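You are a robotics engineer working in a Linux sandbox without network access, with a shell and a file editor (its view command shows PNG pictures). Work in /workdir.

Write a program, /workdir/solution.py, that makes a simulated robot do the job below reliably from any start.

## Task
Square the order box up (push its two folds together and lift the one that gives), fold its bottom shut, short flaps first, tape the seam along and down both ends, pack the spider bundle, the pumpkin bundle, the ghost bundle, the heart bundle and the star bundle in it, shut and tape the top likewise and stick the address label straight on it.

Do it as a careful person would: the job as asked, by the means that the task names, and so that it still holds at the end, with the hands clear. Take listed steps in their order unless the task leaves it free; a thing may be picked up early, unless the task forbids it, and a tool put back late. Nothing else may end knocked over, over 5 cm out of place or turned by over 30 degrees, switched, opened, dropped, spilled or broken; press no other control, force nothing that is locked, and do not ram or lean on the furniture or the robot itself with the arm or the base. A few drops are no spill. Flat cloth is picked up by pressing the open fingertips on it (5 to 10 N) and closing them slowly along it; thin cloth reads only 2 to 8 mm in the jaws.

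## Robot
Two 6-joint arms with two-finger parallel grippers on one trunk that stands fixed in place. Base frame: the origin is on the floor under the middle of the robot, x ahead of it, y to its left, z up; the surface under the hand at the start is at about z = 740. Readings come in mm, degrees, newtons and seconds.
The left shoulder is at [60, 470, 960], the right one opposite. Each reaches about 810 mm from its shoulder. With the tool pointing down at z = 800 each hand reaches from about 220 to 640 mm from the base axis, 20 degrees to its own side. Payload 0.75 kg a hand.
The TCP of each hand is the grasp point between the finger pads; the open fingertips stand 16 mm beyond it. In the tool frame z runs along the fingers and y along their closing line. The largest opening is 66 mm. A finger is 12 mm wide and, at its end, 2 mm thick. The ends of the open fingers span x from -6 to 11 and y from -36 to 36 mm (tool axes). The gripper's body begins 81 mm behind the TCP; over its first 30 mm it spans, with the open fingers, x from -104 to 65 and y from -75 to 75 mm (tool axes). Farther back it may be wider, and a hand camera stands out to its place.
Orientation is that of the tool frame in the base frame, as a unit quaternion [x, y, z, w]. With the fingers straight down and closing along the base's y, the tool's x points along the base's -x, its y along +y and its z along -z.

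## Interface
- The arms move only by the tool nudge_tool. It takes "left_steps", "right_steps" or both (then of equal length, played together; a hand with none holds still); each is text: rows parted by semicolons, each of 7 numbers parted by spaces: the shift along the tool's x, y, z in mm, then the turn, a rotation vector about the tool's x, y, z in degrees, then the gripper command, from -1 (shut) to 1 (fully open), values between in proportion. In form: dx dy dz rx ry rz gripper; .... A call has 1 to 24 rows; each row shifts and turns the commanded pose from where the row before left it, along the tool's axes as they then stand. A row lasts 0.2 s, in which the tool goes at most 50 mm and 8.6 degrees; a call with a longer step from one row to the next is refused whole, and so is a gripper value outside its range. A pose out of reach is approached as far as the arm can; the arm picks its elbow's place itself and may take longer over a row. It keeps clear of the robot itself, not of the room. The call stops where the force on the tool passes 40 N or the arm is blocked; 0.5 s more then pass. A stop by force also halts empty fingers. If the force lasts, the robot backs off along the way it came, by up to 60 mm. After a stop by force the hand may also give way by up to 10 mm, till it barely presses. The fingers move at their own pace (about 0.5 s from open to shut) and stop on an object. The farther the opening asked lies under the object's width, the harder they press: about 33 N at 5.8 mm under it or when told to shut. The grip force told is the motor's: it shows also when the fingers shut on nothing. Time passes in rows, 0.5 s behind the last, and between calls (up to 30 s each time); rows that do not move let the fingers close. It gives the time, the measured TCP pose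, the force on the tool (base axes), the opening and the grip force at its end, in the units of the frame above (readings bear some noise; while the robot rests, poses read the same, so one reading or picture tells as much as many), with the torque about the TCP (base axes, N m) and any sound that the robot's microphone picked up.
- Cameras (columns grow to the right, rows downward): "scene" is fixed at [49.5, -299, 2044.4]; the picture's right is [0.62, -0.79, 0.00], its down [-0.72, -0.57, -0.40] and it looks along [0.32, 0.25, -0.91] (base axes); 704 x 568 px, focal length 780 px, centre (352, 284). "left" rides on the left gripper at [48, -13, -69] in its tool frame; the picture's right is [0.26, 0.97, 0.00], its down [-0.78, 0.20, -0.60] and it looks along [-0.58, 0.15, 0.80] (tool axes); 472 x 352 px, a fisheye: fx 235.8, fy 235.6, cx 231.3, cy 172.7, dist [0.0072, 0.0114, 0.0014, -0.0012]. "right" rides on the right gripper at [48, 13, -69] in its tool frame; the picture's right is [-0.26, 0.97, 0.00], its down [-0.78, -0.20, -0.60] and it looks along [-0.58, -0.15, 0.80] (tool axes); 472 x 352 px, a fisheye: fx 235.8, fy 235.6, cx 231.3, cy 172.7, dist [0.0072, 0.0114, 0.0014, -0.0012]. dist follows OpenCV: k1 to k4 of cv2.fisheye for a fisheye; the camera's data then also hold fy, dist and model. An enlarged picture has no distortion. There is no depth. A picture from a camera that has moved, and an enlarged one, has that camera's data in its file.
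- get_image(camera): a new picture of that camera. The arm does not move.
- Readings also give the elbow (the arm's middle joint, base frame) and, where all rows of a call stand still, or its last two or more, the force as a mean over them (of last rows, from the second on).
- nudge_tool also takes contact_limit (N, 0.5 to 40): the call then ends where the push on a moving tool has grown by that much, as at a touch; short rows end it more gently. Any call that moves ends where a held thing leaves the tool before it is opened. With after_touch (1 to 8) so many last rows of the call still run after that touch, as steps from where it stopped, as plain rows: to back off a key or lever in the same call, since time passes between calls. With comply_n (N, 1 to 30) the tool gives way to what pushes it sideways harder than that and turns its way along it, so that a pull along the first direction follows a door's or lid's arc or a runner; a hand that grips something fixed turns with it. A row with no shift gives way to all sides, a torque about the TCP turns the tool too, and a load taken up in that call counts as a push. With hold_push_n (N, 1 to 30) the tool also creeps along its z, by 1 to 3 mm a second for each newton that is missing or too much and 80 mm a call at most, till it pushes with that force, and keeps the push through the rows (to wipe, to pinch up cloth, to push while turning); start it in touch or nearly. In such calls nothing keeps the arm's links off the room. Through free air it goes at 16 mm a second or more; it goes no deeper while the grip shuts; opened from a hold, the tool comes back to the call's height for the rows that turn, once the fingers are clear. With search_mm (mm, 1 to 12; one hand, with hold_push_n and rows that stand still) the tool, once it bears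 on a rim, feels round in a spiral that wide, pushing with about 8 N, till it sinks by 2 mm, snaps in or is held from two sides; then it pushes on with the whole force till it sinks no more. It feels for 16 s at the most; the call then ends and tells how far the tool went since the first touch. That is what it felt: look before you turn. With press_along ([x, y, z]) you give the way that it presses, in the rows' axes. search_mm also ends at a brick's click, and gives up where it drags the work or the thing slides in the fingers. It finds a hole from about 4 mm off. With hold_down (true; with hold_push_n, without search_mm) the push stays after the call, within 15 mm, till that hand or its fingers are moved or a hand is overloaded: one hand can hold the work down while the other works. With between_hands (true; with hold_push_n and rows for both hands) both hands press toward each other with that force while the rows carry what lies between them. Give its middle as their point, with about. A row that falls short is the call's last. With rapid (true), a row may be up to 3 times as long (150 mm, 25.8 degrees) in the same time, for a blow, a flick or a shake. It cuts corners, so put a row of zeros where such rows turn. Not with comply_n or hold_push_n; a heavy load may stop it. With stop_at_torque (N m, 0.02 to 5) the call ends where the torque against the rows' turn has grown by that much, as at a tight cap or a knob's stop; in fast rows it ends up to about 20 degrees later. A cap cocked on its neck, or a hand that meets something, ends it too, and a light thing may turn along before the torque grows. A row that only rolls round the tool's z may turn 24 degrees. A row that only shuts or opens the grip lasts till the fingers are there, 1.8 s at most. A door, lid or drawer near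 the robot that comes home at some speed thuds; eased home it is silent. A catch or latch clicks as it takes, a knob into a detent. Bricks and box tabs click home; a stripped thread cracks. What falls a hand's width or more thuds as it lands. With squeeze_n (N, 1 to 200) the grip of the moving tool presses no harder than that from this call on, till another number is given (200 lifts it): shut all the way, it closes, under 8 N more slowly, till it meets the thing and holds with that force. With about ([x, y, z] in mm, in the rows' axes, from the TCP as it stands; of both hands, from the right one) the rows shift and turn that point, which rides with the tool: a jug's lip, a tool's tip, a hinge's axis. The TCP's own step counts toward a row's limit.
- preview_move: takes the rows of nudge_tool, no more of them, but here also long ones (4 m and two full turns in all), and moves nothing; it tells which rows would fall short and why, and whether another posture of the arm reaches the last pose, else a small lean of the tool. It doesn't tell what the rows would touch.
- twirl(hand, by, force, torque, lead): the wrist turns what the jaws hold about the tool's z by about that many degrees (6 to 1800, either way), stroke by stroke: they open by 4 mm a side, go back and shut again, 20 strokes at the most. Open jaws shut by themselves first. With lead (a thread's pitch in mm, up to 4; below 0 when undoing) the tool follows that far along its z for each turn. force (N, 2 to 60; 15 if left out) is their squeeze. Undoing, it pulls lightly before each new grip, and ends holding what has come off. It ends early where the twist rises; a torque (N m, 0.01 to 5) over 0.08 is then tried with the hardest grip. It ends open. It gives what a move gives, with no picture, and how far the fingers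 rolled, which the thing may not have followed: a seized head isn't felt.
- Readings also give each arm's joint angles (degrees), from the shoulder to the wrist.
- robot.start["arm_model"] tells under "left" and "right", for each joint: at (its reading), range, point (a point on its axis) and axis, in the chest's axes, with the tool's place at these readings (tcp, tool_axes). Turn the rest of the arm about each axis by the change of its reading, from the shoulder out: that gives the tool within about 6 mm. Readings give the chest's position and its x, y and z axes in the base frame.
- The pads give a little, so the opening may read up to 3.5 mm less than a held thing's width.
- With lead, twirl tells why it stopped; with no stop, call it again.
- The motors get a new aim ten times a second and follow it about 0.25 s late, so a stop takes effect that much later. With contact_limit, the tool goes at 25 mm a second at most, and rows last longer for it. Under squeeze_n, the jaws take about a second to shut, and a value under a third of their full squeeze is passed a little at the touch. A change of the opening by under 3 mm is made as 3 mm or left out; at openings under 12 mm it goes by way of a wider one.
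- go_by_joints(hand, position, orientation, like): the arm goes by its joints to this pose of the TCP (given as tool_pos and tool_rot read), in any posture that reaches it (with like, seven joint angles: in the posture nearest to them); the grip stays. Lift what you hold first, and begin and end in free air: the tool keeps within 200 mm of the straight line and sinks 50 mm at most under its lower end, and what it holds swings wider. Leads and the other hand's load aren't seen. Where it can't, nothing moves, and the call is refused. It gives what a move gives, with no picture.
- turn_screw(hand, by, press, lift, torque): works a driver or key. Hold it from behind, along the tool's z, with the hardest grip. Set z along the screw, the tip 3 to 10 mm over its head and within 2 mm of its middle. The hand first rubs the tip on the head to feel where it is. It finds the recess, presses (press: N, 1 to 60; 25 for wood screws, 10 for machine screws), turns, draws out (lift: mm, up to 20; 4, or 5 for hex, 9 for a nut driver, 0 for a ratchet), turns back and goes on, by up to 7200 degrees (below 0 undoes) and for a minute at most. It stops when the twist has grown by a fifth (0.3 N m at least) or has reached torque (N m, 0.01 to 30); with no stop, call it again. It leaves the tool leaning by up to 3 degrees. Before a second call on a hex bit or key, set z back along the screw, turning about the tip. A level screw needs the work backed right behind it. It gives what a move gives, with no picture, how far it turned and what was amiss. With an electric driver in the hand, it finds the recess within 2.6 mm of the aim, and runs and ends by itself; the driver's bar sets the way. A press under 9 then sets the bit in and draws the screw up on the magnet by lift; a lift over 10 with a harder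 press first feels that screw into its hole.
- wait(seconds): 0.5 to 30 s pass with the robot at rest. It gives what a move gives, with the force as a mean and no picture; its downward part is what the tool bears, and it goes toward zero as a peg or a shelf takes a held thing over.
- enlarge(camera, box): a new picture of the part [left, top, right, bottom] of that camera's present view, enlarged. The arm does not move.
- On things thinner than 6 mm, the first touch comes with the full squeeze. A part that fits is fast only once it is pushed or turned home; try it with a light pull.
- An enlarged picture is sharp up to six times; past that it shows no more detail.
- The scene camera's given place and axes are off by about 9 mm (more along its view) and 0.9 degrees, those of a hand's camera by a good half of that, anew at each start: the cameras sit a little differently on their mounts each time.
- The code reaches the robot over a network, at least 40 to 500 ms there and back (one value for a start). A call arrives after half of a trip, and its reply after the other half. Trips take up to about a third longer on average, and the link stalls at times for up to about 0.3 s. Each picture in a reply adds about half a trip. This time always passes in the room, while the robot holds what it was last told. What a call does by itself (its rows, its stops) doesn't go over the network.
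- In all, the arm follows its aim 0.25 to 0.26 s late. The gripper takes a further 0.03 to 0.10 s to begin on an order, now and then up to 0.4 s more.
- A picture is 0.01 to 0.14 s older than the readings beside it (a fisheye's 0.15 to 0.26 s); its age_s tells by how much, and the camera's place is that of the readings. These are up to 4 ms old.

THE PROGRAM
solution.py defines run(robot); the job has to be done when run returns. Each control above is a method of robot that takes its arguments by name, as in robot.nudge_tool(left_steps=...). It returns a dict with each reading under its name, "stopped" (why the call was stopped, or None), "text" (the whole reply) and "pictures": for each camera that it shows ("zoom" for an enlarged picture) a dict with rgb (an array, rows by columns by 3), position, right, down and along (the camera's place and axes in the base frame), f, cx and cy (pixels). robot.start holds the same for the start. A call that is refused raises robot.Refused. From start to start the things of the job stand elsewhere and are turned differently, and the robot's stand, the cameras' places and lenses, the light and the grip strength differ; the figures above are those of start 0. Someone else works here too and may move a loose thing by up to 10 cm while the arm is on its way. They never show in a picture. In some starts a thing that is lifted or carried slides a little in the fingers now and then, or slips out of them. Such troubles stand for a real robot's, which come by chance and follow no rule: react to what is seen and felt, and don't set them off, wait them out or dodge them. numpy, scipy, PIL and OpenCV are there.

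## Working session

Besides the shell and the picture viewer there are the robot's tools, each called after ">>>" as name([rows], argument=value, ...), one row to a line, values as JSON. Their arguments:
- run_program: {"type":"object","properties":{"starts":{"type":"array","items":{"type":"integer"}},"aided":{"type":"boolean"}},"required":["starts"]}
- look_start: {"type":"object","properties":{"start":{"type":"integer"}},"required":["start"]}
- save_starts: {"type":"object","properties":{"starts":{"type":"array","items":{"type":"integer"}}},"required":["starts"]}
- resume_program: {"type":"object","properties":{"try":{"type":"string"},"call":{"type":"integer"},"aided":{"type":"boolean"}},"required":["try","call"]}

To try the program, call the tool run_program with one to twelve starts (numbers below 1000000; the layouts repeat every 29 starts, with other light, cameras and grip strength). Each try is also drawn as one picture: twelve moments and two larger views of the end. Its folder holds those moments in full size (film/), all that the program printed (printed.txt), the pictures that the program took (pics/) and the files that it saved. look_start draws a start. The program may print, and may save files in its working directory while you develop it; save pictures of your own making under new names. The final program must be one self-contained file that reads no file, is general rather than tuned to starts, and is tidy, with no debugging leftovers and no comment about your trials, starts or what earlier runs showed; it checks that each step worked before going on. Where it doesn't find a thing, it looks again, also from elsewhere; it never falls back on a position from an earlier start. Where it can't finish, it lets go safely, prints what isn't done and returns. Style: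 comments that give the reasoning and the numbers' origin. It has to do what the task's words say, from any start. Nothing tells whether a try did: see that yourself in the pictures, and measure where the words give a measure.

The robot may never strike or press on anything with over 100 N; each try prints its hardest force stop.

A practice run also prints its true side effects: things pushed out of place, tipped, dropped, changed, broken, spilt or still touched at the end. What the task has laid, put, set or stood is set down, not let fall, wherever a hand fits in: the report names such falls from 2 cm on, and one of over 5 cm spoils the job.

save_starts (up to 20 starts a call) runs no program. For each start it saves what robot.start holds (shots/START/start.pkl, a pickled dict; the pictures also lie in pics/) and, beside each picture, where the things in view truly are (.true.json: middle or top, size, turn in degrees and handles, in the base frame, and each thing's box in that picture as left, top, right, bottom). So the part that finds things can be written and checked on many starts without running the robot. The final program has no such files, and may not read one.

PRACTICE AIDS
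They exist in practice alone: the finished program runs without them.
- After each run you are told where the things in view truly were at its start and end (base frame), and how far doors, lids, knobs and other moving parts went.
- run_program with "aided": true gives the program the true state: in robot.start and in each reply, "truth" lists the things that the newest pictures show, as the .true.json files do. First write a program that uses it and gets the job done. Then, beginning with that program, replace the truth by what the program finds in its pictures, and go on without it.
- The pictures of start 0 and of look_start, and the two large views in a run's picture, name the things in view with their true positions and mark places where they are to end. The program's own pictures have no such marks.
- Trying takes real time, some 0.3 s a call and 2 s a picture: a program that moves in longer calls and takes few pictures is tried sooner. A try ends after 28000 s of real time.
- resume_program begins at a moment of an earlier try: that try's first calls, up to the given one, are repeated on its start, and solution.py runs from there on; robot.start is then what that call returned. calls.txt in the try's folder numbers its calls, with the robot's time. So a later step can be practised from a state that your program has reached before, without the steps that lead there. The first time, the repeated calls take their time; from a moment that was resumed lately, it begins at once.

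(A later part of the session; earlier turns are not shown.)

```bash
cd /workdir; cat src/8_job.py
```

```text
# ---------------------------------------------------------------- the job

def carried(pose, old, new):
    """Where a pose gets to when what it belongs to slides from one place to another."""
    R = spin(2, new[2] - old[2])
    return pose.but(p=R @ (pose.p - level(old)) + level(new), R=R @ pose.R)


def with_flaps(*angles):
    return [{'flaps': np.array(four, float)} for four in angles]


SEAM = [(u, 1.5 * CARD) for u in range(-108, 109, 9)]
END_WALL = HALF_LONG + CARD
ON_WALL = END_WALL + ROLLER_RADIUS


class Job(Planning):
    def __init__(self, robot):
        super().__init__(robot)
        self.stand = self.packing = self.spot = None        # where the flaps are folded, the box packed, bundles handed over
        self.grasp, self.twist = HANGING, 0                 # the gun's pose in the tool's axes, and its twist there
        self.aside, self.drift, self.sunk = 0, ZERO, 0      # the roller's aim beside the seam, and corrections to it

    def steps(self):
        return [('find the things', self.survey),
                ('square the box up', self.square_up),
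                ('stand it bottom up', lambda: self.again(self.stand_up, [{'lying': True}, {'lying': False}])),
                ('fold the bottom shut', self.fold_flaps),
                ('tape the bottom', self.tape_seam),
                ('turn the box over', self.turn_over),
                *[(f'pack the {bundle.name} bundle', functools.partial(self.pack, bundle)) for bundle in BUNDLES],
                ('fold the top shut', self.fold_flaps),
                ('tape the top', self.tape_seam),
                ('stick the label on', self.stick_label)]

    # ------------------------------------------------------------ when something goes wrong

    def back_off(self):
        """Stop pushing, let go of the box, and draw the hands back and up. What they carry stays in them."""
        for hand in ('right', 'left'):
            arm = self.arm[hand]
            empty = arm.load is None
            pose = arm.pose.but(gap=min(arm.width + 20, OPEN) if empty and arm.width > 1.5 else 0)
            back = pose.moved(5 * Z - 20 * empty * pose.R[:, 2])
            above = back.moved(max(self.top.c[2] + 110 - (back.p + back.R @ arm.contact)[2], 0) * Z)
            for goal in (pose, back, above):
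                with contextlib.suppress(Trouble):
                    self.go(mm=12, rest=3, touching=True, **{hand: goal})

    def again(self, step, shapes=({},), times=3):
        """Try a step until it works. After a failure the box is sought anew, in the shapes that it may now have."""
        for _ in range(times - 1):
            try:
                return step()
            except Trouble as trouble:
                say(f'{trouble}; trying again', [f.name for f in traceback.extract_tb(trouble.__traceback__)][1:4])
                self.back_off()
                self.find_box(shapes)
        return step()

    def lay_down(self, hand, path, above=75, gap=OPEN):
        """Lower what the hand carries along a path, and let go of it."""
        arm, path = self.arm[hand], [pose.but(gap=0) for pose in path]
        self.to(**{hand: path[0].moved(above * Z)})
        self.settle(hand, mm=3)
        self.go(mm=12, touching=True, **{hand: path[0].moved(15 * Z)})
        self.go(mm=5, touching=True, **{hand: path})
        self.grip(**{hand: gap})
        arm.carry(None)
        self.go(mm=15, **{hand: arm.aim.moved(max(above, 90) * Z)})

    def give_up(self):
        """Put back what the hands carry, and take them out of the way."""
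        self.back_off()
        for hand, arm in self.arm.items():
            with contextlib.suppress(Trouble):
                if arm.load is not None:
                    self.lay_down(hand, arm.way_back, 130)
                self.park(hand)

    # ------------------------------------------------------------ squaring

    def square_up(self):
        self.stand = self.choose_stand(TABLE + 163.5)
        # The seam between the layers is some 8 mm over the table; other heights make up for the error of the feel.
        seams = itertools.cycle((7.3, 5.8, 8.8, 7.3, 4.8))

        def attempt():
            self.arm['right'].carry(None)
            if self.box.shear < 14:
                self.box.shear = FLAT
            if self.box.shear < 50:
                self.make_room()
            if self.box.shear < 76:
                self.arm['right'].carry(None, contact=OUTER_TIP)
                if self.box.shear < 14:
                    self.open_folds(next(seams))
                else:
                    self.catch_fold()
                self.bend_walls()

        self.again(attempt, [{'shear': shear} for shear in (FLAT, 25, 45, 65, 85)], times=8)
        self.arm['right'].carry(None)

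    def make_room(self):
        """Slide the flat box under the fingertips. It may slip under them, so it can take several goes."""
        for _ in range(4):
            way = self.way_to_room(self.stand)
            if way is None:
                return
            spots, shear = {hand: self.dragging(hand, way) for hand in HANDS}, self.box.shear

            def tips(place, shear, up, push=0):
                return {hand: on_flat_box(place, hand, *spot, shear).moved(up * Z).but(push=-push * Z) for hand, spot in spots.items()}

            self.to(**tips(way[0], shear, 85))
            self.see(*CAMERAS, moved=(6, 2), shear=shear / 8)
            if norm(self.place - way[0]) < 15:
                # Walls that have sprung up are pressed down along their arc, and let up the same way.
                arc = np.linspace(shear, 0, 4)
                self.go(mm=15, touching=True, **both([tips(way[0], angle, 15) for angle in arc]))
                self.go(mm=8, touching=True, **both([tips(place, 0, 0, 6) for place in way]))
                self.go(mm=15, **both([*(tips(way[-1], angle, 5) for angle in arc[::-1]), tips(way[-1], shear, 85)]))
                self.place = way[-1]
                self.see(*CAMERAS, moved=(40, 20), shear=shear / 4)

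    def set_stop(self, *hands):
        """Feel for the table beside the folds with these hands, and give its height for each. The left tip is then
        set down at its fold as a stop: there it cannot ride up over the card."""
        flat = self.flat
        self.go(**{hand: [at_fold(flat, hand, 15, up) for up in (80, 16)] for hand in hands})
        self.feel_down(**{hand: at_fold(flat, hand, 15, 7) for hand in hands})
        table = {hand: self.arm[hand].point[2] - TABLE for hand in hands}
        # A tip that is pressed on the table sticks there, so it is lifted for the way.
        self.go(mm=5, touching=True, **{hand: at_fold(flat, hand, 15, table[hand] + (3 if hand == 'left' else 12)) for hand in hands})
        stop = at_fold(flat, 'left', 0, table['left'])
        self.go(mm=3, touching=True, left=[stop.moved(2 * Z), stop.but(push=-5 * Z)])
        return table

    def open_folds(self, seam):
        """Push the folds together and lift the right one, by a tip that high over the table."""
        self.approach(lambda: {hand: at_fold(self.flat, hand, 15, 100) for hand in HANDS})
        left, right, flat, table = self.arm['left'], self.arm['right'], self.flat, self.set_stop(*HANDS)

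        def tips(out, push, lift=0):
            """The table's friction bears some of the push for the left tip."""
            return {'left': at_fold(flat, 'left', max(out, 0), table['left']).but(push=0.75 * push * flat.u - 5 * Z),
                    'right': at_fold(flat, 'right', out, table['right'] + seam + lift, push)}

        self.go(mm=4, right=tips(9, 0)['right'])
        self.settle('right')
        self.go(mm=3, touching=True, **tips(-3, 0))
        # The creases buckle under some 25 N. The readings are led to 32 N, since the robot stops at 40.
        push, spans = 10, []
        for lift in (0, 0, 0, 25):
            self.go(mm=3, touching=True, **tips(0, push, lift))
            spans.append(norm(right.point - left.point))
            push += min(0.6 * (32 - max(norm(right.force), norm(left.force))), 32 - push, 2 if lift else 10)
        peek()
        self.go(mm=5, touching=True, **tips(-6, 0.7 * push, 60))
        peek()
        # A box that opens is 8 mm shorter from fold to fold by now; one that tilts as a plate is not.
        shorter = spans[2] - norm(right.point - left.point)
        log('span', np.array(spans), shorter, table)
        self.box.shear = 28
        if shorter < 3 or not self.look('scene', moved=(25, 8), shear=8) or self.box.shear < 15:
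            self.box.shear = FLAT
            self.go(mm=6, touching=True, **both([tips(0, 6, 4), tips(15, 0, 4)]))
            raise Trouble('the fold did not give')

    def catch_fold(self):
        """Get the tip into the notch of walls that stand open already. They are soft, so the inner tip presses them
        down to a known height. At a lean of 3.5 degrees the outer one is then level with the notch."""
        self.approach(lambda: {'left': at_fold(self.flat, 'left', 15, 100),
                               'right': at_rising_fold(self.flat, self.box.shear, 3.5).moved(25 * self.flat.u + 70 * Z)}, shear=6)
        self.set_stop('left')
        flat, shear = self.flat, min(self.box.shear - 7, 50)
        self.go(mm=6, touching=True, right=[at_rising_fold(flat, angle, 3.5).moved(out * flat.u)
                                            for angle, out in ((self.box.shear + 5, 18), (shear, 14), (shear, 0))])
        self.go(deg=4, touching=True, right=[at_rising_fold(flat, shear, lean, -4 * flat.u) for lean in (3.5, 14)])
        self.box.shear = shear
        peek()

    def bend_walls(self):
        """Swing the walls up against the left tip, and on past square to where they meet, at 135 degrees.
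        From there they spring back to about 84. Aimed at the stop, the push does not tip the box."""
        right, flat, stop = self.arm['right'], self.flat, self.arm['left'].pose
        arc = [at_rising_fold(flat, shear, np.interp(shear, (30, 76), (18, 9))) for shear in np.linspace(self.box.shear, 76, 7)]
        self.go(mm=7, touching=True, left=[stop.but(push=5 * flat.u - 3 * Z)] * len(arc),
                right=[pose.but(push=5 * unit(stop.p - pose.p - pose.R @ OUTER_TIP)) for pose in arc])
        peek()
        # The stop has to make way for the left wall. From then on a push downward keeps the box from sliding.
        pinning = -15 * Z - 4 * flat.u
        self.go(mm=7, deg=4, touching=True, right=at_rising_fold(flat, 79, 7, pinning))
        peek()
        if abs(right.pose.p[2] - right.aim.p[2]) > 12:
            raise Trouble('the finger has slipped off the fold')
        home = unit(level(SHOULDER['left'] - stop.p))
        self.go(mm=12, touching=True, left=[stop.moved(up * Z - out * flat.u + back * home) for out, up, back in ((12, 10, 0), (45, 65, 5), (55, 130, 70))],
                right=[at_rising_fold(flat, shear, 6, pinning) for shear in (82, 88, 96)])
        self.box.shear = 96
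        if self.look('left', 'scene', moved=(30, 6), shear=8) and self.box.shear < 85:
            raise Trouble('the box slides instead of bending')
        flat = self.flat
        self.park('left')
        self.go(mm=7, touching=True, right=[at_rising_fold(flat, shear, 5, -down * Z - on * flat.u)
                                            for shear, down, on in ((105, 13, 2), (115, 10, 1), (125, 8, 0), (135, 8, 0))])
        peek()
        self.go(mm=8, touching=True, right=[at_rising_fold(flat, shear, 5) for shear in range(128, 87, -8)])
        # The outer tip may have wedged itself into the notch, so the inner one holds the box down while it is drawn out.
        inner, tilted = right.aim.p - right.aim.R @ OUTER_TIP, at_rising_fold(flat, 88, -14)
        self.go(deg=4, touching=True, right=tilted.but(p=inner + tilted.R @ OUTER_TIP, push=-3 * Z))
        peek()
        self.go(right=[right.aim.but(push=ZERO).moved(out * flat.u + up * Z) for out, up in ((0, 25), (50, 90))])
        self.box.shear = 84
        self.see('scene', 'right', moved=(40, 10), shear=8)
        if self.box.shear < 70:
            raise Trouble('the box does not stay square')

    def stand_up(self):
        """Take the tube by its upper near flap and stand it on its far flaps, at the place where it is to be shut."""
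        if not self.box.lying:
            return
        slant, _ = self.flap_slant(self.place, self.stand)

        def lying():
            return self.flat._replace(c=self.box.middle(self.place))

        def held(depth):
            return on_upper_flap(lying(), 0, depth, DIP, slant).moved(HALF_WIDE * cos(self.box.shear) * self.flat.u)

        self.approach(lambda: {'right': held(-35).moved(30 * Z).but(gap=54)})
        self.go(right=held(-15))
        self.go(mm=10, right=held(30))
        self.grip(right=0)
        if not 1 < self.arm['right'].width < 7:
            raise Trouble('the fingers have missed the flap')
        middle = np.r_[lying().c[:2], self.place[2]]
        path = [standing_up(middle, self.stand, slant, t).moved(HALF_WIDE * cos(self.box.shear) * heading(yaw))
                for t, yaw in np.linspace((0, middle[2]), (1, self.stand[2]), 10)]
        self.go(mm=12, deg=4, touching=True, right=path)
        self.go(mm=5, touching=True, right=path[-1].moved(-40 * Z))
        peek()
        self.box.lying, self.place = False, self.stand
        self.grip(right=54)
        self.go(mm=12, right=path[-1].moved(20 * Z - 8 * self.flat.e))
        self.see('scene', 'right', moved=(40, 15), shear=8, flaps=5)

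    # ------------------------------------------------------------ folding

    def fold_flaps(self):
        """Fold whichever flaps of the upper end still stand, the short ones first."""
        def attempt():
            if self.box.flaps[[1, 3]].max() < 10:
                if self.box.far_flaps:
                    self.carry_open_box(self.choose_stand(self.top.c[2]))
                else:
                    self.lock_square()
            if self.box.flaps[[1, 3]].min() < 55:
                self.fold_short_flaps()
            if self.box.flaps[[0, 2]].min() < 30:
                self.fold_long_flaps()

        self.again(attempt, with_flaps((0, 0, 0, 0), (0, 17, 0, -17), (0, 30, 0, 30), (0, 80, 0, 80), (18, 85, 18, 85), (45, 88, 45, 88)), 5)

    def lock_square(self):
        """A short flap that leans in by 16 degrees keeps the tube square, but only a square tube lets it in.
        So both are gripped, which squares it, and the right one is bent in while the left hand makes way."""
        self.approach(lambda: {hand: pose.but(gap=50) for hand, pose in astride_short_flaps(self.top, 12, 115).items()}, shear=3)
        top = self.top
        self.go(**astride_short_flaps(top, 8, 88))
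        self.go(mm=12, **astride_short_flaps(top, 4, 50))
        self.pinch_short_flaps(*HANDS)
        peek()
        if norm(self.place - self.stand) > 25:
            top = Site.of(self.stand, top.c[2])
            self.go(mm=8, deg=3, touching=True, **astride_short_flaps(top, 4, 54))
< truncated lines 279-597 >
...lf.choose_packing()
        taped, upright = {'flaps': np.full(4, 90.0), 'far_flaps': 0}, {'flaps': np.zeros(4), 'far_flaps': 90}

        def bottom_up():
            vars(self.box).update(taped)
            lead = self.tape_at(self.box_views(*CAMERAS), SEAM)
            if (lead > 0.4).sum() < (lead < 0.4).sum():
                vars(self.box).update(upright)
            return not self.box.far_flaps

        def attempt():
            if self.box.far_flaps and not bottom_up():
                return
            new = self.choose_landing(self.packing)
            site, slope, _ = turning_over(self.place, new)[0]
            self.take_corners(site.c[2], slope, 10)
            path = turning_over(self.place, new)
            self.go(mm=12, deg=4, touching=True, **both([at_corners(*step, force=13) for step in path]))
            peek()
            vars(self.box).update(upright)
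            self.place = new
            self.leave_corners(*path[-1], 130)
            self.see(*CAMERAS, moved=(20, 8), flaps=4)
            if bottom_up():
                raise Trouble('the box has not turned over')

        self.again(attempt, [upright])

    def carry_open_box(self, new):
        """Lift it a little by its short flaps and set it down at the new place. From where one hand does not get
        to its flap, the other one drags it nearer first."""
        for _ in range(3):
            if apart(new, self.place) < 10:
                return
            hands = [hand for hand, pose in by_short_flaps(self.top, 60, False).items() if self.arm[hand].gets_to(pose)] or HANDS

            def at_flaps(up, bent=False, gap=None):
                return {hand: pose.but(gap=gap) for hand, pose in by_short_flaps(self.top, up, bent).items() if hand in hands}

            self.park(*set(HANDS) - set(hands))
            self.approach(lambda: at_flaps(60, gap=56))
            self.go(mm=12, **at_flaps(42))
            self.go(mm=10, touching=True, **at_flaps(0))
            old, poses = self.place, at_flaps(0, True, 0)
            self.go(mm=4, touching=True, **poses)
            self.pinch_short_flaps(*hands)
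            end, lift = (new, 14) if len(hands) == 2 else (np.r_[new[:2], old[2]], 2)
            path = [(place, lift) for place in np.linspace(old, end, 6)] + [(end, -1)]
            self.go(mm=10, deg=4, touching=True,
                    **{hand: [carried(pose, old, place).moved(up * Z) for place, up in path] for hand, pose in poses.items()})
            peek()
            self.place = end
            self.grip(**dict.fromkeys(hands, 56))
            for up in (5, 60):
                self.go(mm=12, touching=True, **at_flaps(up))
            self.see(*CAMERAS, moved=(15, 6) if len(hands) == 2 else (60, 30), flaps=6)

    # ------------------------------------------------------------ packing

    def pack(self, bundle):
        def attempt():
            for hand, arm in self.arm.items():
                # After a failure, a bundle that is still held goes back to where it was taken, for a fresh grip.
                if arm.load is not None and arm.width > 15:
                    self.lay_down(hand, arm.way_back)
                arm.carry(None)
            if apart(self.place, self.packing) > 14:
                self.packing, self.spot = self.choose_packing(stay=True)
                self.carry_open_box(self.packing)
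            if bundle not in self.bundles:
                self.locate_bundles()
            if bundle in self.unpacked:
                place, z = self.bundles.pop(bundle)
                if norm(place[:2] - self.spot[:2]) > 25 or abs(wrap(place[2] + bundle.closing - self.spot[2], 180)) > 20:
                    place = self.hand_over(bundle, place, z)
                self.stow(bundle, place)
                self.unpacked.remove(bundle)

        self.again(attempt, times=5)

    def locate_bundles(self):
        """Find those that are not packed yet. One that has slipped may lie anywhere on its way, or in the box already."""
        self.park(*HANDS)
        box, board, middle = self.box.panels(self.place), at_place(BOARD, self.board), (self.board + self.spot) / 2
        views = [self.view('scene', level(place) + (TABLE + 30) * Z) for place in (self.board, self.spot)]

        def find(views):
            found = {}
            for bundle, (place, score) in find_bundles(views, self.unpacked, middle, BOARD_TOP + BUNDLE_HEIGHT, box).items():
                # Whether it lies on the board or on the table tells the height of its top.
                z = (BOARD_TOP if board.distance(level(place) + (TABLE + 5) * Z) < 10 else TABLE) + BUNDLE_HEIGHT
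                # On the board they score over 0.5. A weaker match has to make up for it when it is refined.
                place = refine_bundle(views, bundle, place, z, 0.19 if score > 0.43 else 0.42)
                log('locate', bundle.name, place, z, true_thing(bundle.name + ' bundle'))
                if place is not None:
                    found[bundle] = place, z
            return found, self.unpacked[0] in found

        try:
            self.bundles = self.seek('next bundle', find, True, 'left', level(middle) + TABLE * Z, views)
        except Trouble:
            if not self.in_box(self.unpacked[0]):
                raise
            del self.unpacked[0]

    def in_box(self, bundle):
        """Whether the right camera sees that bundle on the floor of the box, besides those packed before."""
        floor = level(self.place) + (TABLE + 2 * CARD + BUNDLE_HEIGHT) * Z
        view = self.glance('right', floor, 290, steep=78)
        packed = [other for other in BUNDLES if other not in self.unpacked]
        place, score = find_bundles([view], [*packed, bundle], floor, floor[2])[bundle]
        log('in box', place, score)
        return score > 0.4 and norm(place[:2] - floor[:2]) < HALF_LONG

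    def take_bundle(self, hand, bundle, place, z, grip):
        """grip gives the hand's pose for a place of the bundle, whose top is at z. The hand's own camera has the last word."""
        arm = self.arm[hand]
        for _ in range(3):
            expected, pose = place, grip(place)
            self.to(**{hand: pose.moved(-80 * pose.R[:, 2])})
            view = self.view(hand)
            place = refine_bundle([view], bundle, expected, z)
            log('seen', bundle.name, place, true_thing(bundle.name + ' bundle'))
            if place is None:
                raise Trouble(f'the {bundle.name} bundle is not where it was')
            shot_bundle(view, bundle, place, z)
            if norm(place[:2] - expected[:2]) < 20:
                break
        pose = grip(place)
        self.go(mm=15, **{hand: pose.moved(-35 * pose.R[:, 2])})
        self.settle(hand, mm=2)
        self.go(mm=8, **{hand: pose})
        self.settle(hand, mm=3)
        if self.lag(hand) > 7:
            raise Trouble(f'a finger has landed on the {bundle.name} bundle')
        self.grip(**{hand: 0})
        # Their widths are 35 to 54 mm.
        if arm.width < 28:
            raise Trouble(f'the fingers have missed the {bundle.name} bundle')
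        arm.carry(np.array([[0, 0, 3, 42.0]]), [pose])
        self.go(mm=15, **{hand: arm.aim.moved(70 * Z)})
        log('held', arm.width, true_thing(bundle.name + ' bundle'))
        if arm.width < 28:
            raise Trouble(f'the {bundle.name} bundle has slipped out')

    def hand_over(self, bundle, place, z):
        """The left hand brings a bundle to the spot, leaning as far as its reach asks for. Gives its place there.
        So far out it is less exact than the right one, so it takes the bundle deeper."""
        things = Solids.of([PLATE]).plus(self.box.panels(self.place))

        def poses(place, flip, lean, tilt, turned):
            """Taking it from there, and leaving it."""
            depth = 19 - abs(tilt) / 5
            return (on_bundle(bundle, place, z, flip, lean, tilt=tilt, depth=depth),
                    on_bundle(bundle, self.spot + [0, 0, turned - bundle.closing], TABLE + BUNDLE_HEIGHT - 1, flip, lean, depth=depth))

        def worth(flip, lean, tilt, turned):
            """A tilt takes up some of the opening, which has only 11 mm to spare."""
            taking, leaving = poses(place, flip, lean, tilt, turned)
            ease = self.ease([('left', pose) for pose in (taking, taking.moved(70 * Z), leaving)], things)
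            return min(ease, 9) - abs(tilt) / 5 - abs(lean - PACKING_LEAN) / 20

        way = max(itertools.product((0, 180), (0, 12, 23, 35, 45), range(-25, 26, 5), (0, 180)), key=lambda way: worth(*way))
        log('how', way, worth(*way))
        self.take_bundle('left', bundle, place, z, lambda place: poses(place, *way)[0])
        self.lay_down('left', [poses(place, *way)[1]])
        return self.spot + [0, 0, way[-1] - bundle.closing]

    def stow(self, bundle, place):
        """The right hand takes it from the spot and sets it on the floor of the box. That arm then hides the box from
        the scene camera, and the bundle hides it from its own, so the left one watches."""
        arm, flip = self.arm['right'], 180 * (cos(place[2] + bundle.closing - self.spot[2]) < 0)
        self.to(left=watching(self.box.middle(self.place)))
        self.take_bundle('right', bundle, place, TABLE + BUNDLE_HEIGHT, lambda place: on_bundle(bundle, place, TABLE + BUNDLE_HEIGHT, flip))
        self.approach(lambda: {'right': in_slot(self.place, bundle, flip).moved(190 * Z)}, 'left')
        slot = in_slot(self.place, bundle, flip)
        for up in (160, 70):
            self.go(mm=15, right=slot.moved(up * Z))
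            self.settle('right')
        self.go(mm=12, touching=True, right=slot.moved(15 * Z))
        self.go(mm=5, touching=True, right=slot)
        if arm.width < 28 or self.lag('right') > 14:
            raise Trouble(f'the {bundle.name} bundle does not go in')
        self.grip(right=OPEN)
        arm.carry(None)
        self.go(mm=15, right=slot.moved(190 * Z).but(gap=OPEN))
        peek()
        log('stowed', true_in_box(self, bundle.name + ' bundle'))

    # ------------------------------------------------------------ the label

    def stick_label(self):
        self.again(lambda: self.slide_box(self.choose_labelling()))
        self.again(self.lay_label)
        self.again(self.rub_label)

    def take_label(self):
        """Pinch the end that overhangs the feeder, and peel the label off upward."""
        for _ in range(4):
            view = self.look_from('right', level(self.label) + LABEL_HEIGHT * Z, 210, steep=60)
            seen = refine_label(view, self.label, LABEL_HEIGHT)
            log('label', seen, true_thing('address label'))
            if seen is not None:
                break
            self.seek_label([view])
        else:
            raise Trouble('the label does not look as it should')
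        self.label, label = seen, Site.of(seen, LABEL_HEIGHT)
        self.to(right=pinching(label, -70, 60, gap=30))
        self.go(mm=15, right=pinching(label, -65, 0, gap=30))
        self.settle('right')
        self.go(mm=8, right=pinching(label, -36, 4, gap=30))
        self.grip(right=0)
        self.go(mm=6, touching=True, right=[pinching(label, u, up) for u, up in ((-32, 25), (-25, 55), (-25, 110))])
        peek()
        log('label', true_thing('address label'))
        self.arm['right'].carry(np.array([[0, 0, 40, 45.0]]), [pinching(label, -36, 8)])

    def see_label(self):
        """By how many degrees the label lies askew in the fingers; None if it does not show there.
        Its free end droops by 10 degrees."""
        tool = self.arm['right'].pose
        view = self.view('scene', tool.p, bare=True)

        def solids_at(x):
            return HELD_LABEL.placed(tool.p + x[:3], tool.R @ np.column_stack([Z, X, Y]) @ spin(2, x[3]) @ spin(1, 10 + x[4]))

        fit = max((fit_outline([view], solids_at, lambda x: [view.eye], paper_like, np.zeros(5), np.diag([5, 5, 3, 15, 3]) ** 2,
                               [0, 0, 0, askew, 0]) for askew in (0, -14, 14)), key=lambda fit: fit.share)
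        shot(view, solids_at(fit.x))
        log('held label', fit.points, '%.2f' % fit.share, fit.x, true_thing('address label'))
        return fit.x[3] if fit.points > 15 and fit.share > 0.5 else None

    def lay_label(self):
        """Its free end meets the box first. The left hand holds that down while the right one lets go."""
        if self.arm['right'].load is None:
            self.take_label()
        self.approach(lambda: {'right': pinching(label_site(self.top), -10, 110), 'left': on_label(label_site(self.top), 110, 0, 60)})
        label = label_site(self.top)
        self.go(mm=10, right=pinching(label, -14, 68))
        askew = self.see_label()
        if askew is None and refine_label(self.view('scene', level(self.label) + LABEL_HEIGHT * Z), self.label, LABEL_HEIGHT) is not None:
            self.arm['right'].carry(None)
            raise Trouble('the label has stayed on its feeder')

        def held(u, up, gap=0):
            return pinching(label, u, up, gap, askew or 0)

        self.go(mm=6, deg=3, touching=True, right=[held(-14, 68), held(-24, 42), held(-32, 22), held(-36, 8)])
        self.go(left=on_label(label, 15, 0, 15))
        self.go(mm=5, touching=True, left=[on_label(label, 15, 0), on_label(label, 15, 0, 0, 6)])
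        self.go(rest=3, touching=True, right=held(-36, 9, 12))
        self.arm['right'].carry(None)
        with contextlib.suppress(Trouble):
            self.go(mm=6, touching=True, right=[held(-60, 9, 12), held(-75, 25, 12)])
            self.go(mm=8, touching=True, left=on_label(label, 15, 0, 20))

    def rub_label(self):
        """Rub it on from the middle outward, and see that it lies straight."""
        label = label_site(self.top)
        self.park('right')
        self.to(left=on_label(label, 0, 0, 20))
        for e, u in itertools.product((0, -20, 20), (-44, 44)):
            self.go(mm=10, touching=True,
                    left=[on_label(label, 0, e, 6), on_label(label, 0, e, 0, 5), on_label(label, u, e, 0, 5), on_label(label, u, e, 8)])
        self.go(left=on_label(label, 60, 0, 70))
        self.park('left')
        views = self.box_views('scene')
        fit_box(self.rig, self.box, views, moved=(10, 4))
        label = label_site(self.top)
        seen = refine_label(views[0], np.r_[label.c[:2], yaw_of(label.u)], label.c[2])
        say('label', seen, self.place, true_thing('address label'), true_box())
        if seen is None or abs(wrap(seen[2] - self.place[2], 180)) > 6:
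            raise Trouble('the label does not lie straight on the box')


def run(robot):
    job = Job(robot)
    steps = job.steps()
    for k, (_, step) in enumerate(steps):
        try:
            step()
        except Trouble as trouble:
            print(f'Stopped, because {trouble}. Not done: {", ".join(name for name, _ in steps[k:])}.')
            job.give_up()
            return
    print('The box is packed, taped and labelled.')
```

```bash
cd /workdir; sed -n 660,790p runs/083_start126/log.txt | cut -c1-260
```

```text
569   !! right hand out of reach, approached as far as the arm can: row 1 (row 1: the arm can't take that pose from this posture; short by 0.0 mm and 3.0 degrees)
569 stow/grip r [ 451 -131  784] err [ 4.2 -3.3  4.9] F [0 1 2] w 66 q [ 43  31 107 -17   9  61]
570 attempt/stow r [ 437 -133  957] err [0. 0. 0.] F [ 0  0 -2] w 66 q [ 44  10 101  -8  36  52]
570 stowed unseen
570 ===== 9 pack the heart bundle
570 how (180, 23, 0, 180) 8.95
572 hand_over/take_bundle l [499 139 837] err [-2.4 -0.4 -1.9] F [-5  4  0] w 66 q [ 31  38  76  19  56 -74]
573 refine heart [500.5 115.2  90. ] 0.70
573 seen heart [500.5 115.2  90. ] None
574 hand_over/take_bundle l [501 124 797] err [ 0.4  1.  -0.6] F [-5  5  2] w 66 q [ 33  44  75  20  51 -75]
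575 hand_over/take_bundle l [501 108 764] err [ 0.3 -0.9 -0.6] F [-5  4  1] w 66 q [ 34  48  73  20  49 -75]
576 take_bundle/grip l [501 106 765] err [ 0.5 -2.9  0.1] F [-4  2  0] w 52 q [ 34  48  72  21  48 -75]
577 hand_over/take_bundle l [497 109 827] err [-3.1  0.  -8.1] F [-1  1 -3] w 52 q [ 34  42  71  18  56 -70]
577 held 52.2 None
578 hand_over/lay_down l [327  -2 833] err [ 1.4 -1.6  7. ] F [ 0 -2  1] w 52 q [ 71  39  76 -30  58  80]
579 lay_down/settle l [326  -1 827] err [ 0.  -1.1  0.8] F [0 0 1] w 52 q [ 71  39  76 -30  57  80]
580 hand_over/lay_down l [325   0 767] err [-0.6  0.5  0.5] F [ 0 -2  2] w 52 q [ 71  45  78 -33  51  84]
581 hand_over/lay_down l [325   3 751] err [-1.5  2.7 -0.4] F [-2  4  3] w 52 q [ 71  47  79 -33  49  85]
582 lay_down/grip l [324   3 749] err [-1.7  3.1 -2.2] F [-1  4  2] w 66 q [ 71  47  78 -33  49  85]
583 hand_over/lay_down l [326   1 834] err [-0.3  1.1 -6.6] F [-1  1 -2] w 66 q [ 71  39  76 -29  59  78]
584 attempt/stow l [ 327  272 1004] err [-2.8  1.6  4.4] F [ 4 -1 -2] w 66 q [ -1  -3 143  84  80  37]
585 stow/take_bundle r [297   6 847] err [ 4.4  5.5 15.5] F [-2 -6 -1] w 66 q [ 74  36  79 -31  58  88]
586 refine heart [316.7   0.9 182. ] 0.59
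586 seen heart [316.7   0.9 182. ] None
587 stow/take_bundle r [308   0 792] err [ 1.  -0.3  2. ] F [-1  1  1] w 66 q [ 72  41  81 -31  51  86]
588 take_bundle/settle r [307   0 789] err [ 0.  -0.3 -1.1] F [-1  0  1] w 66 q [ 72  42  81 -32  51  86]
589 stow/take_bundle r [322   3 759] err [0.  1.8 1.1] F [-2 -6  2] w 66 q [ 71  46  79 -32  48  87]
590 take_bundle/grip r [324   4 759] err [2.5 2.8 1. ] F [0 0 1] w 0 q [ 71  46  79 -33  48  87]
590 the fingers have missed the heart bundle; trying again ['attempt', 'stow', 'take_bundle']
591 again/back_off r [326   5 759] err [1.4 1.5 0. ] F [ 0 -1  0] w 0 q [ 70  46  79 -33  47  87]
592 again/back_off r [316   0 775] err [-0.2 -3.2 -7.1] F [ 3  6 -3] w 0 q [ 71  44  80 -32  50  86]
593 again/back_off r [314   4 934] err [-1.8  0.7 -7.1] F [ 0  0 -3] w 0 q [ 72  32  69 -26  70  75]
594 again/back_off l [ 325  273 1006] err [-0.4  0.5  0.4] F [ 4 -1 -2] w 66 q [ -1  -3 144  85  80  37]
595 again/back_off l [ 322  291 1013] err [-0.5 -0.3  0.4] F [ 0  0 -3] w 66 q [ -6  -5 144  81  83  39]
596 again/back_off l [ 323  292 1013] err [-0.1 -0.   0.8] F [ 1 -2 -3] w 66 q [ -6  -5 143  81  83  39]
597 find_box/park l [ 270  660 1002] err [-0.  -0.3  1.9] F [ 1  0 -2] w 66 q [-40 -15 114  -5  79 -44]
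599 find_box/park r [ 269 -655  991] err [-1.1  5.3 -9. ] F [ 3 -3  1] w 66 q [-42 -14 116   0  78 -43]
601 glance/look_from l [335  20 960] err [-2.6 -2.9 -4.5] F [-4  4  1] w 66 q [ 43  18 110  86  46   3]
603 glance/park l [ 268  661 1000] err [-2.1  0.7  0.2] F [4 3 0] w 66 q [-40 -14 114  -5  80 -44]
604 glance/look_from r [ 328 -381  980] err [-3.9  4.4  0.9] F [0 0 2] w 66 q [-18   0 128  52  88  -7]
606 glance/park r [ 269 -662  999] err [-1.2 -2.2 -0.6] F [ 0  0 -3] w 66 q [-42 -14 114  -2  79 -42]
606   fit s+l+r ok  432 0.90 s1 [ 397.2 -188.9  -91.8] shear 91 [ 2. -1.  0. -0.] | wall [ 320.5 -187.8  788.2] | true 
606 found [ 397.2 -188.9  -91.8] {'lying': False, 'shear': np.float64(91.01488266619533), 'flaps': array([ 2.2, -0.6,  0.2, -0.1]), 'far_flaps': 90}
607 locate_bundles/park l [ 267  660 1000] err [-3.4 -0.1 -0.1] F [ 0  1 -2] w 66 q [-40 -15 114  -5  80 -44]
608 locate_bundles/park r [ 270 -662 1001] err [ 0.3 -1.9  1.1] F [ 1 -2 -1] w 66 q [-41 -14 114  -2  79 -42]
610 find star (array([503.5, 209. ,  90. ]), 0.8148607611656189)
610 find heart (array([149.9, 164.8, 165. ]), 0.3162595331668854)
610 refine star [503.7 209.2  90. ] 0.82
610 locate star [503.7 209.2  90. ] 784.0 None
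610 refine heart [151.5 174.8 163. ] 0.15
610 locate heart None 771.0 None
610 seek next bundle 1 0.00
611 glance/look_from l [ 341  204 1013] err [-1.  -3.  -0.3] F [-3  2 -1] w 66 q [ 23  -2 110  41  69  45]
613 glance/park l [ 271  661 1000] err [ 1.1  1.4 -0.4] F [4 3 2] w 66 q [-40 -14 113  -6  80 -44]
613 find star (array([500.9, 209. ,  90. ]), 0.6821432709693909)
613 find heart (array([568.5, -78.3,  45. ]), 0.2677966058254242)
613 refine star [501.8 209.2  90. ] 0.70
613 locate star [501.8 209.2  90. ] 784.0 None
613 refine heart [528.8 -74.6  33. ] 0.11
613 locate heart None 771.0 None
613 seek next bundle 1 0.00
614 glance/look_from l [ 340  328 1014] err [-2.6  0.9 -0. ] F [ 1 -1  1] w 66 q [  1  -6 115  38  84  29]
616 glance/park l [ 272  660 1000] err [ 2.1  0.4 -0.1] F [ 1 -1 -3] w 66 q [-40 -14 113  -5  80 -44]
616 find star (array([500.9, 209. ,  90. ]), 0.6821432709693909)
616 find heart (array([268.2, 357.2, 235. ]), 0.32826220989227295)
616 refine star [501.8 209.2  90. ] 0.70
616 locate star [501.8 209.2  90. ] 784.0 None
616 refine heart [256.5 367.9 235. ] 0.05
616 locate heart None 771.0 None
616 seek next bundle 1 0.00
617 glance/look_from l [ 339   86 1014] err [-3.  -1.3 -0.1] F [-4  3 -1] w 66 q [39  9 97 40 60 59]
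619 glance/park l [269 661 999] err [-0.8  0.6 -0.8] F [4 3 1] w 66 q [-40 -14 114  -6  79 -44]
619 find star (array([500.9, 209. ,  90. ]), 0.6821432709693909)
619 find heart (array([268.2, 357.2, 235. ]), 0.32826220989227295)
619 refine star [501.8 209.2  90. ] 0.70
619 locate star [501.8 209.2  90. ] 784.0 None
619 refine heart [256.5 367.9 235. ] 0.05
619 locate heart None 771.0 None
619 seek next bundle 1 0.00
620 glance/look_from l [ 433  203 1011] err [ 0.9 -3.4 -2.4] F [-5  2 -1] w 66 q [18 14 90 41 76 45]
622 glance/park l [ 268  662 1003] err [-2.2  1.8  2.6] F [4 3 1] w 66 q [-40 -14 113  -6  80 -44]
622 find star (array([502.2, 209. ,  90. ]), 0.7362136244773865)
622 find heart (array([268.2, 357.2, 235. ]), 0.32826220989227295)
622 refine star [502.4 208.5  90. ] 0.75
622 locate star [502.4 208.5  90. ] 784.0 None
622 refine heart [256.5 367.9 235. ] 0.05
622 locate heart None 771.0 None
622 seek next bundle 1 0.00
623 glance/look_from r [ 365 -218  968] err [-4.4  7.9  3. ] F [ 1 -1  3] w 66 q [ 32  -9 124  25  36 113]
625 glance/park r [ 267 -659  994] err [-2.6  1.1 -5.7] F [ 1  0 -3] w 66 q [-42 -14 115  -1  79 -43]
625 find ghost (array([ 438.8, -125.9,   85. ]), 0.5636518597602844)
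625 find spider (array([ 429.7, -189.6,  355. ]), 0.4835266172885895)
625 find pumpkin (array([ 433.6, -255.9,   90. ]), 0.47901102900505066)
625 find heart (array([ 275. , -123.3,  270. ]), 0.4074576497077942)
625 in box [ 275.  -123.3  270. ] 0.4074576497077942
625 the next bundle is not to be found; trying again ['attempt', 'locate_bundles', 'seek']
626 again/back_off r [ 267 -658  992] err [-0.8  1.4 -2.6] F [1 1 1] w 66 q [-42 -14 115  -1  79 -43]
627 again/back_off r [ 265 -660 1018] err [-1.9 -0.1 -1.4] F [ 1  0 -3] w 66 q [-42 -14 111  -1  84 -43]
628 again/back_off r [ 265 -660 1018] err [-1.8 -0.3 -0.9] F [ 0  0 -3] w 66 q [-42 -15 111  -1  83 -43]
629 again/back_off l [ 266  662 1004] err [-0.7  0.7  1.3] F [ 1  0 -2] w 66 q [-41 -15 113  -6  80 -44]
630 again/back_off l [ 266  661 1027] err [-0.5 -0.3 -0.7] F [ 1  1 -2] w 66 q [-41 -15 109  -6  85 -44]
631 again/back_off l [ 266  661 1028] err [-0.3 -0.3 -0.3] F [ 1  0 -3] w 66 q [-40 -15 109  -6  85 -44]
632 find_box/park l [270 659 999] err [ 0.4 -1.3 -1.4] F [-1  1  2] w 66 q [-40 -14 114  -6  79 -42]
633 find_box/park r [ 266 -659  997] err [-3.8  0.9 -3. ] F [ 0 -1  2] w 66 q [-41 -14 115  -3  79 -41]
635 glance/look_from l [335  20 966] err [-2.6 -2.8  0.7] F [-3  4  2] w 66 q [ 43  17 110  85  46   3]
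637 glance/park l [268 659 999] err [-1.8 -1.2 -1.1] F [4 2 0] w 66 q [-40 -14 114  -5  80 -44]
638 glance/look_from r [ 327 -381  982] err [-3.9  5.1  2.7] F [0 0 1] w 66 q [-18   0 127  51  89  -7]
640 glance/park r [ 269 -662  999] err [-1.1 -2.2 -1.4] F [ 0  0 -2] w 66 q [-42 -14 114  -2  78 -42]
640   fit s+l+r ok  423 0.90 s0 [ 396.9 -189.   -91.9] shear 91 [ 2. -1.  0. -0.] | wall [ 320.1 -187.8  788.2] | true 
640 found [ 396.9 -189.   -91.9] {'lying': False, 'shear': np.float64(91.02125475736645), 'flaps': array([ 2.3, -0.5,  0. , -0.2]), 'far_flaps': 90}
641 locate_bundles/park l [266 659 999] err [-3.7 -1.3 -1.4] F [ 1  0 -1] w 66 q [-40 -15 114  -5  80 -44]
642 locate_bundles/park r [ 271 -662 1000] err [ 0.7 -1.7  0.4] F [ 1 -1  0] w 66 q [-41 -14 114  -3  78 -41]
644 find star (array([503.5, 209. ,  90. ]), 0.8130496144294739)
644 find heart (array([149.9, 164.8, 165. ]), 0.3158753216266632)
644 refine star [503.7 209.2  90. ] 0.82
644 locate star [503.7 209.2  90. ] 784.0 None
644 refine heart [150.8 173.4 163. ] 0.15
644 locate heart None 771.0 None
644 seek next bundle 1 0.00
645 glance/look_from l [ 343  201 1013] err [ 0.7 -5.4 -0.3] F [-5  2 -1] w 66 q [ 23  -1 109  41  70  45]
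647 glance/park l [267 658 999] err [-3.3 -2.  -0.9] F [2 2 1] w 66 q [-40 -15 114  -5  80 -44]
647 find star (array([500.9, 209. ,  90. ]), 0.698328971862793)
647 find heart (array([192.8, 259.7, 130. ]), 0.27740874886512756)
647 refine star [501.1 209.2  90. ] 0.71
647 locate star [501.1 209.2  90. ] 784.0 None
647 refine heart [201.4 238.9 118. ] 0.18
647 locate heart None 771.0 None
647 seek next bundle 1 0.00
648 glance/look_from l [ 343  328 1012] err [ 0.7  1.3 -1.5] F [0 0 1] w 66 q [  1  -6 115  38  83  29]
650 glance/park l [ 274  659 1002] err [ 3.8 -0.8  2.3] F [ 1  0 -1] w 66 q [-39 -14 113  -5  80 -43]
650 find star (array([500.9, 209. ,  90. ]), 0.698328971862793)
```

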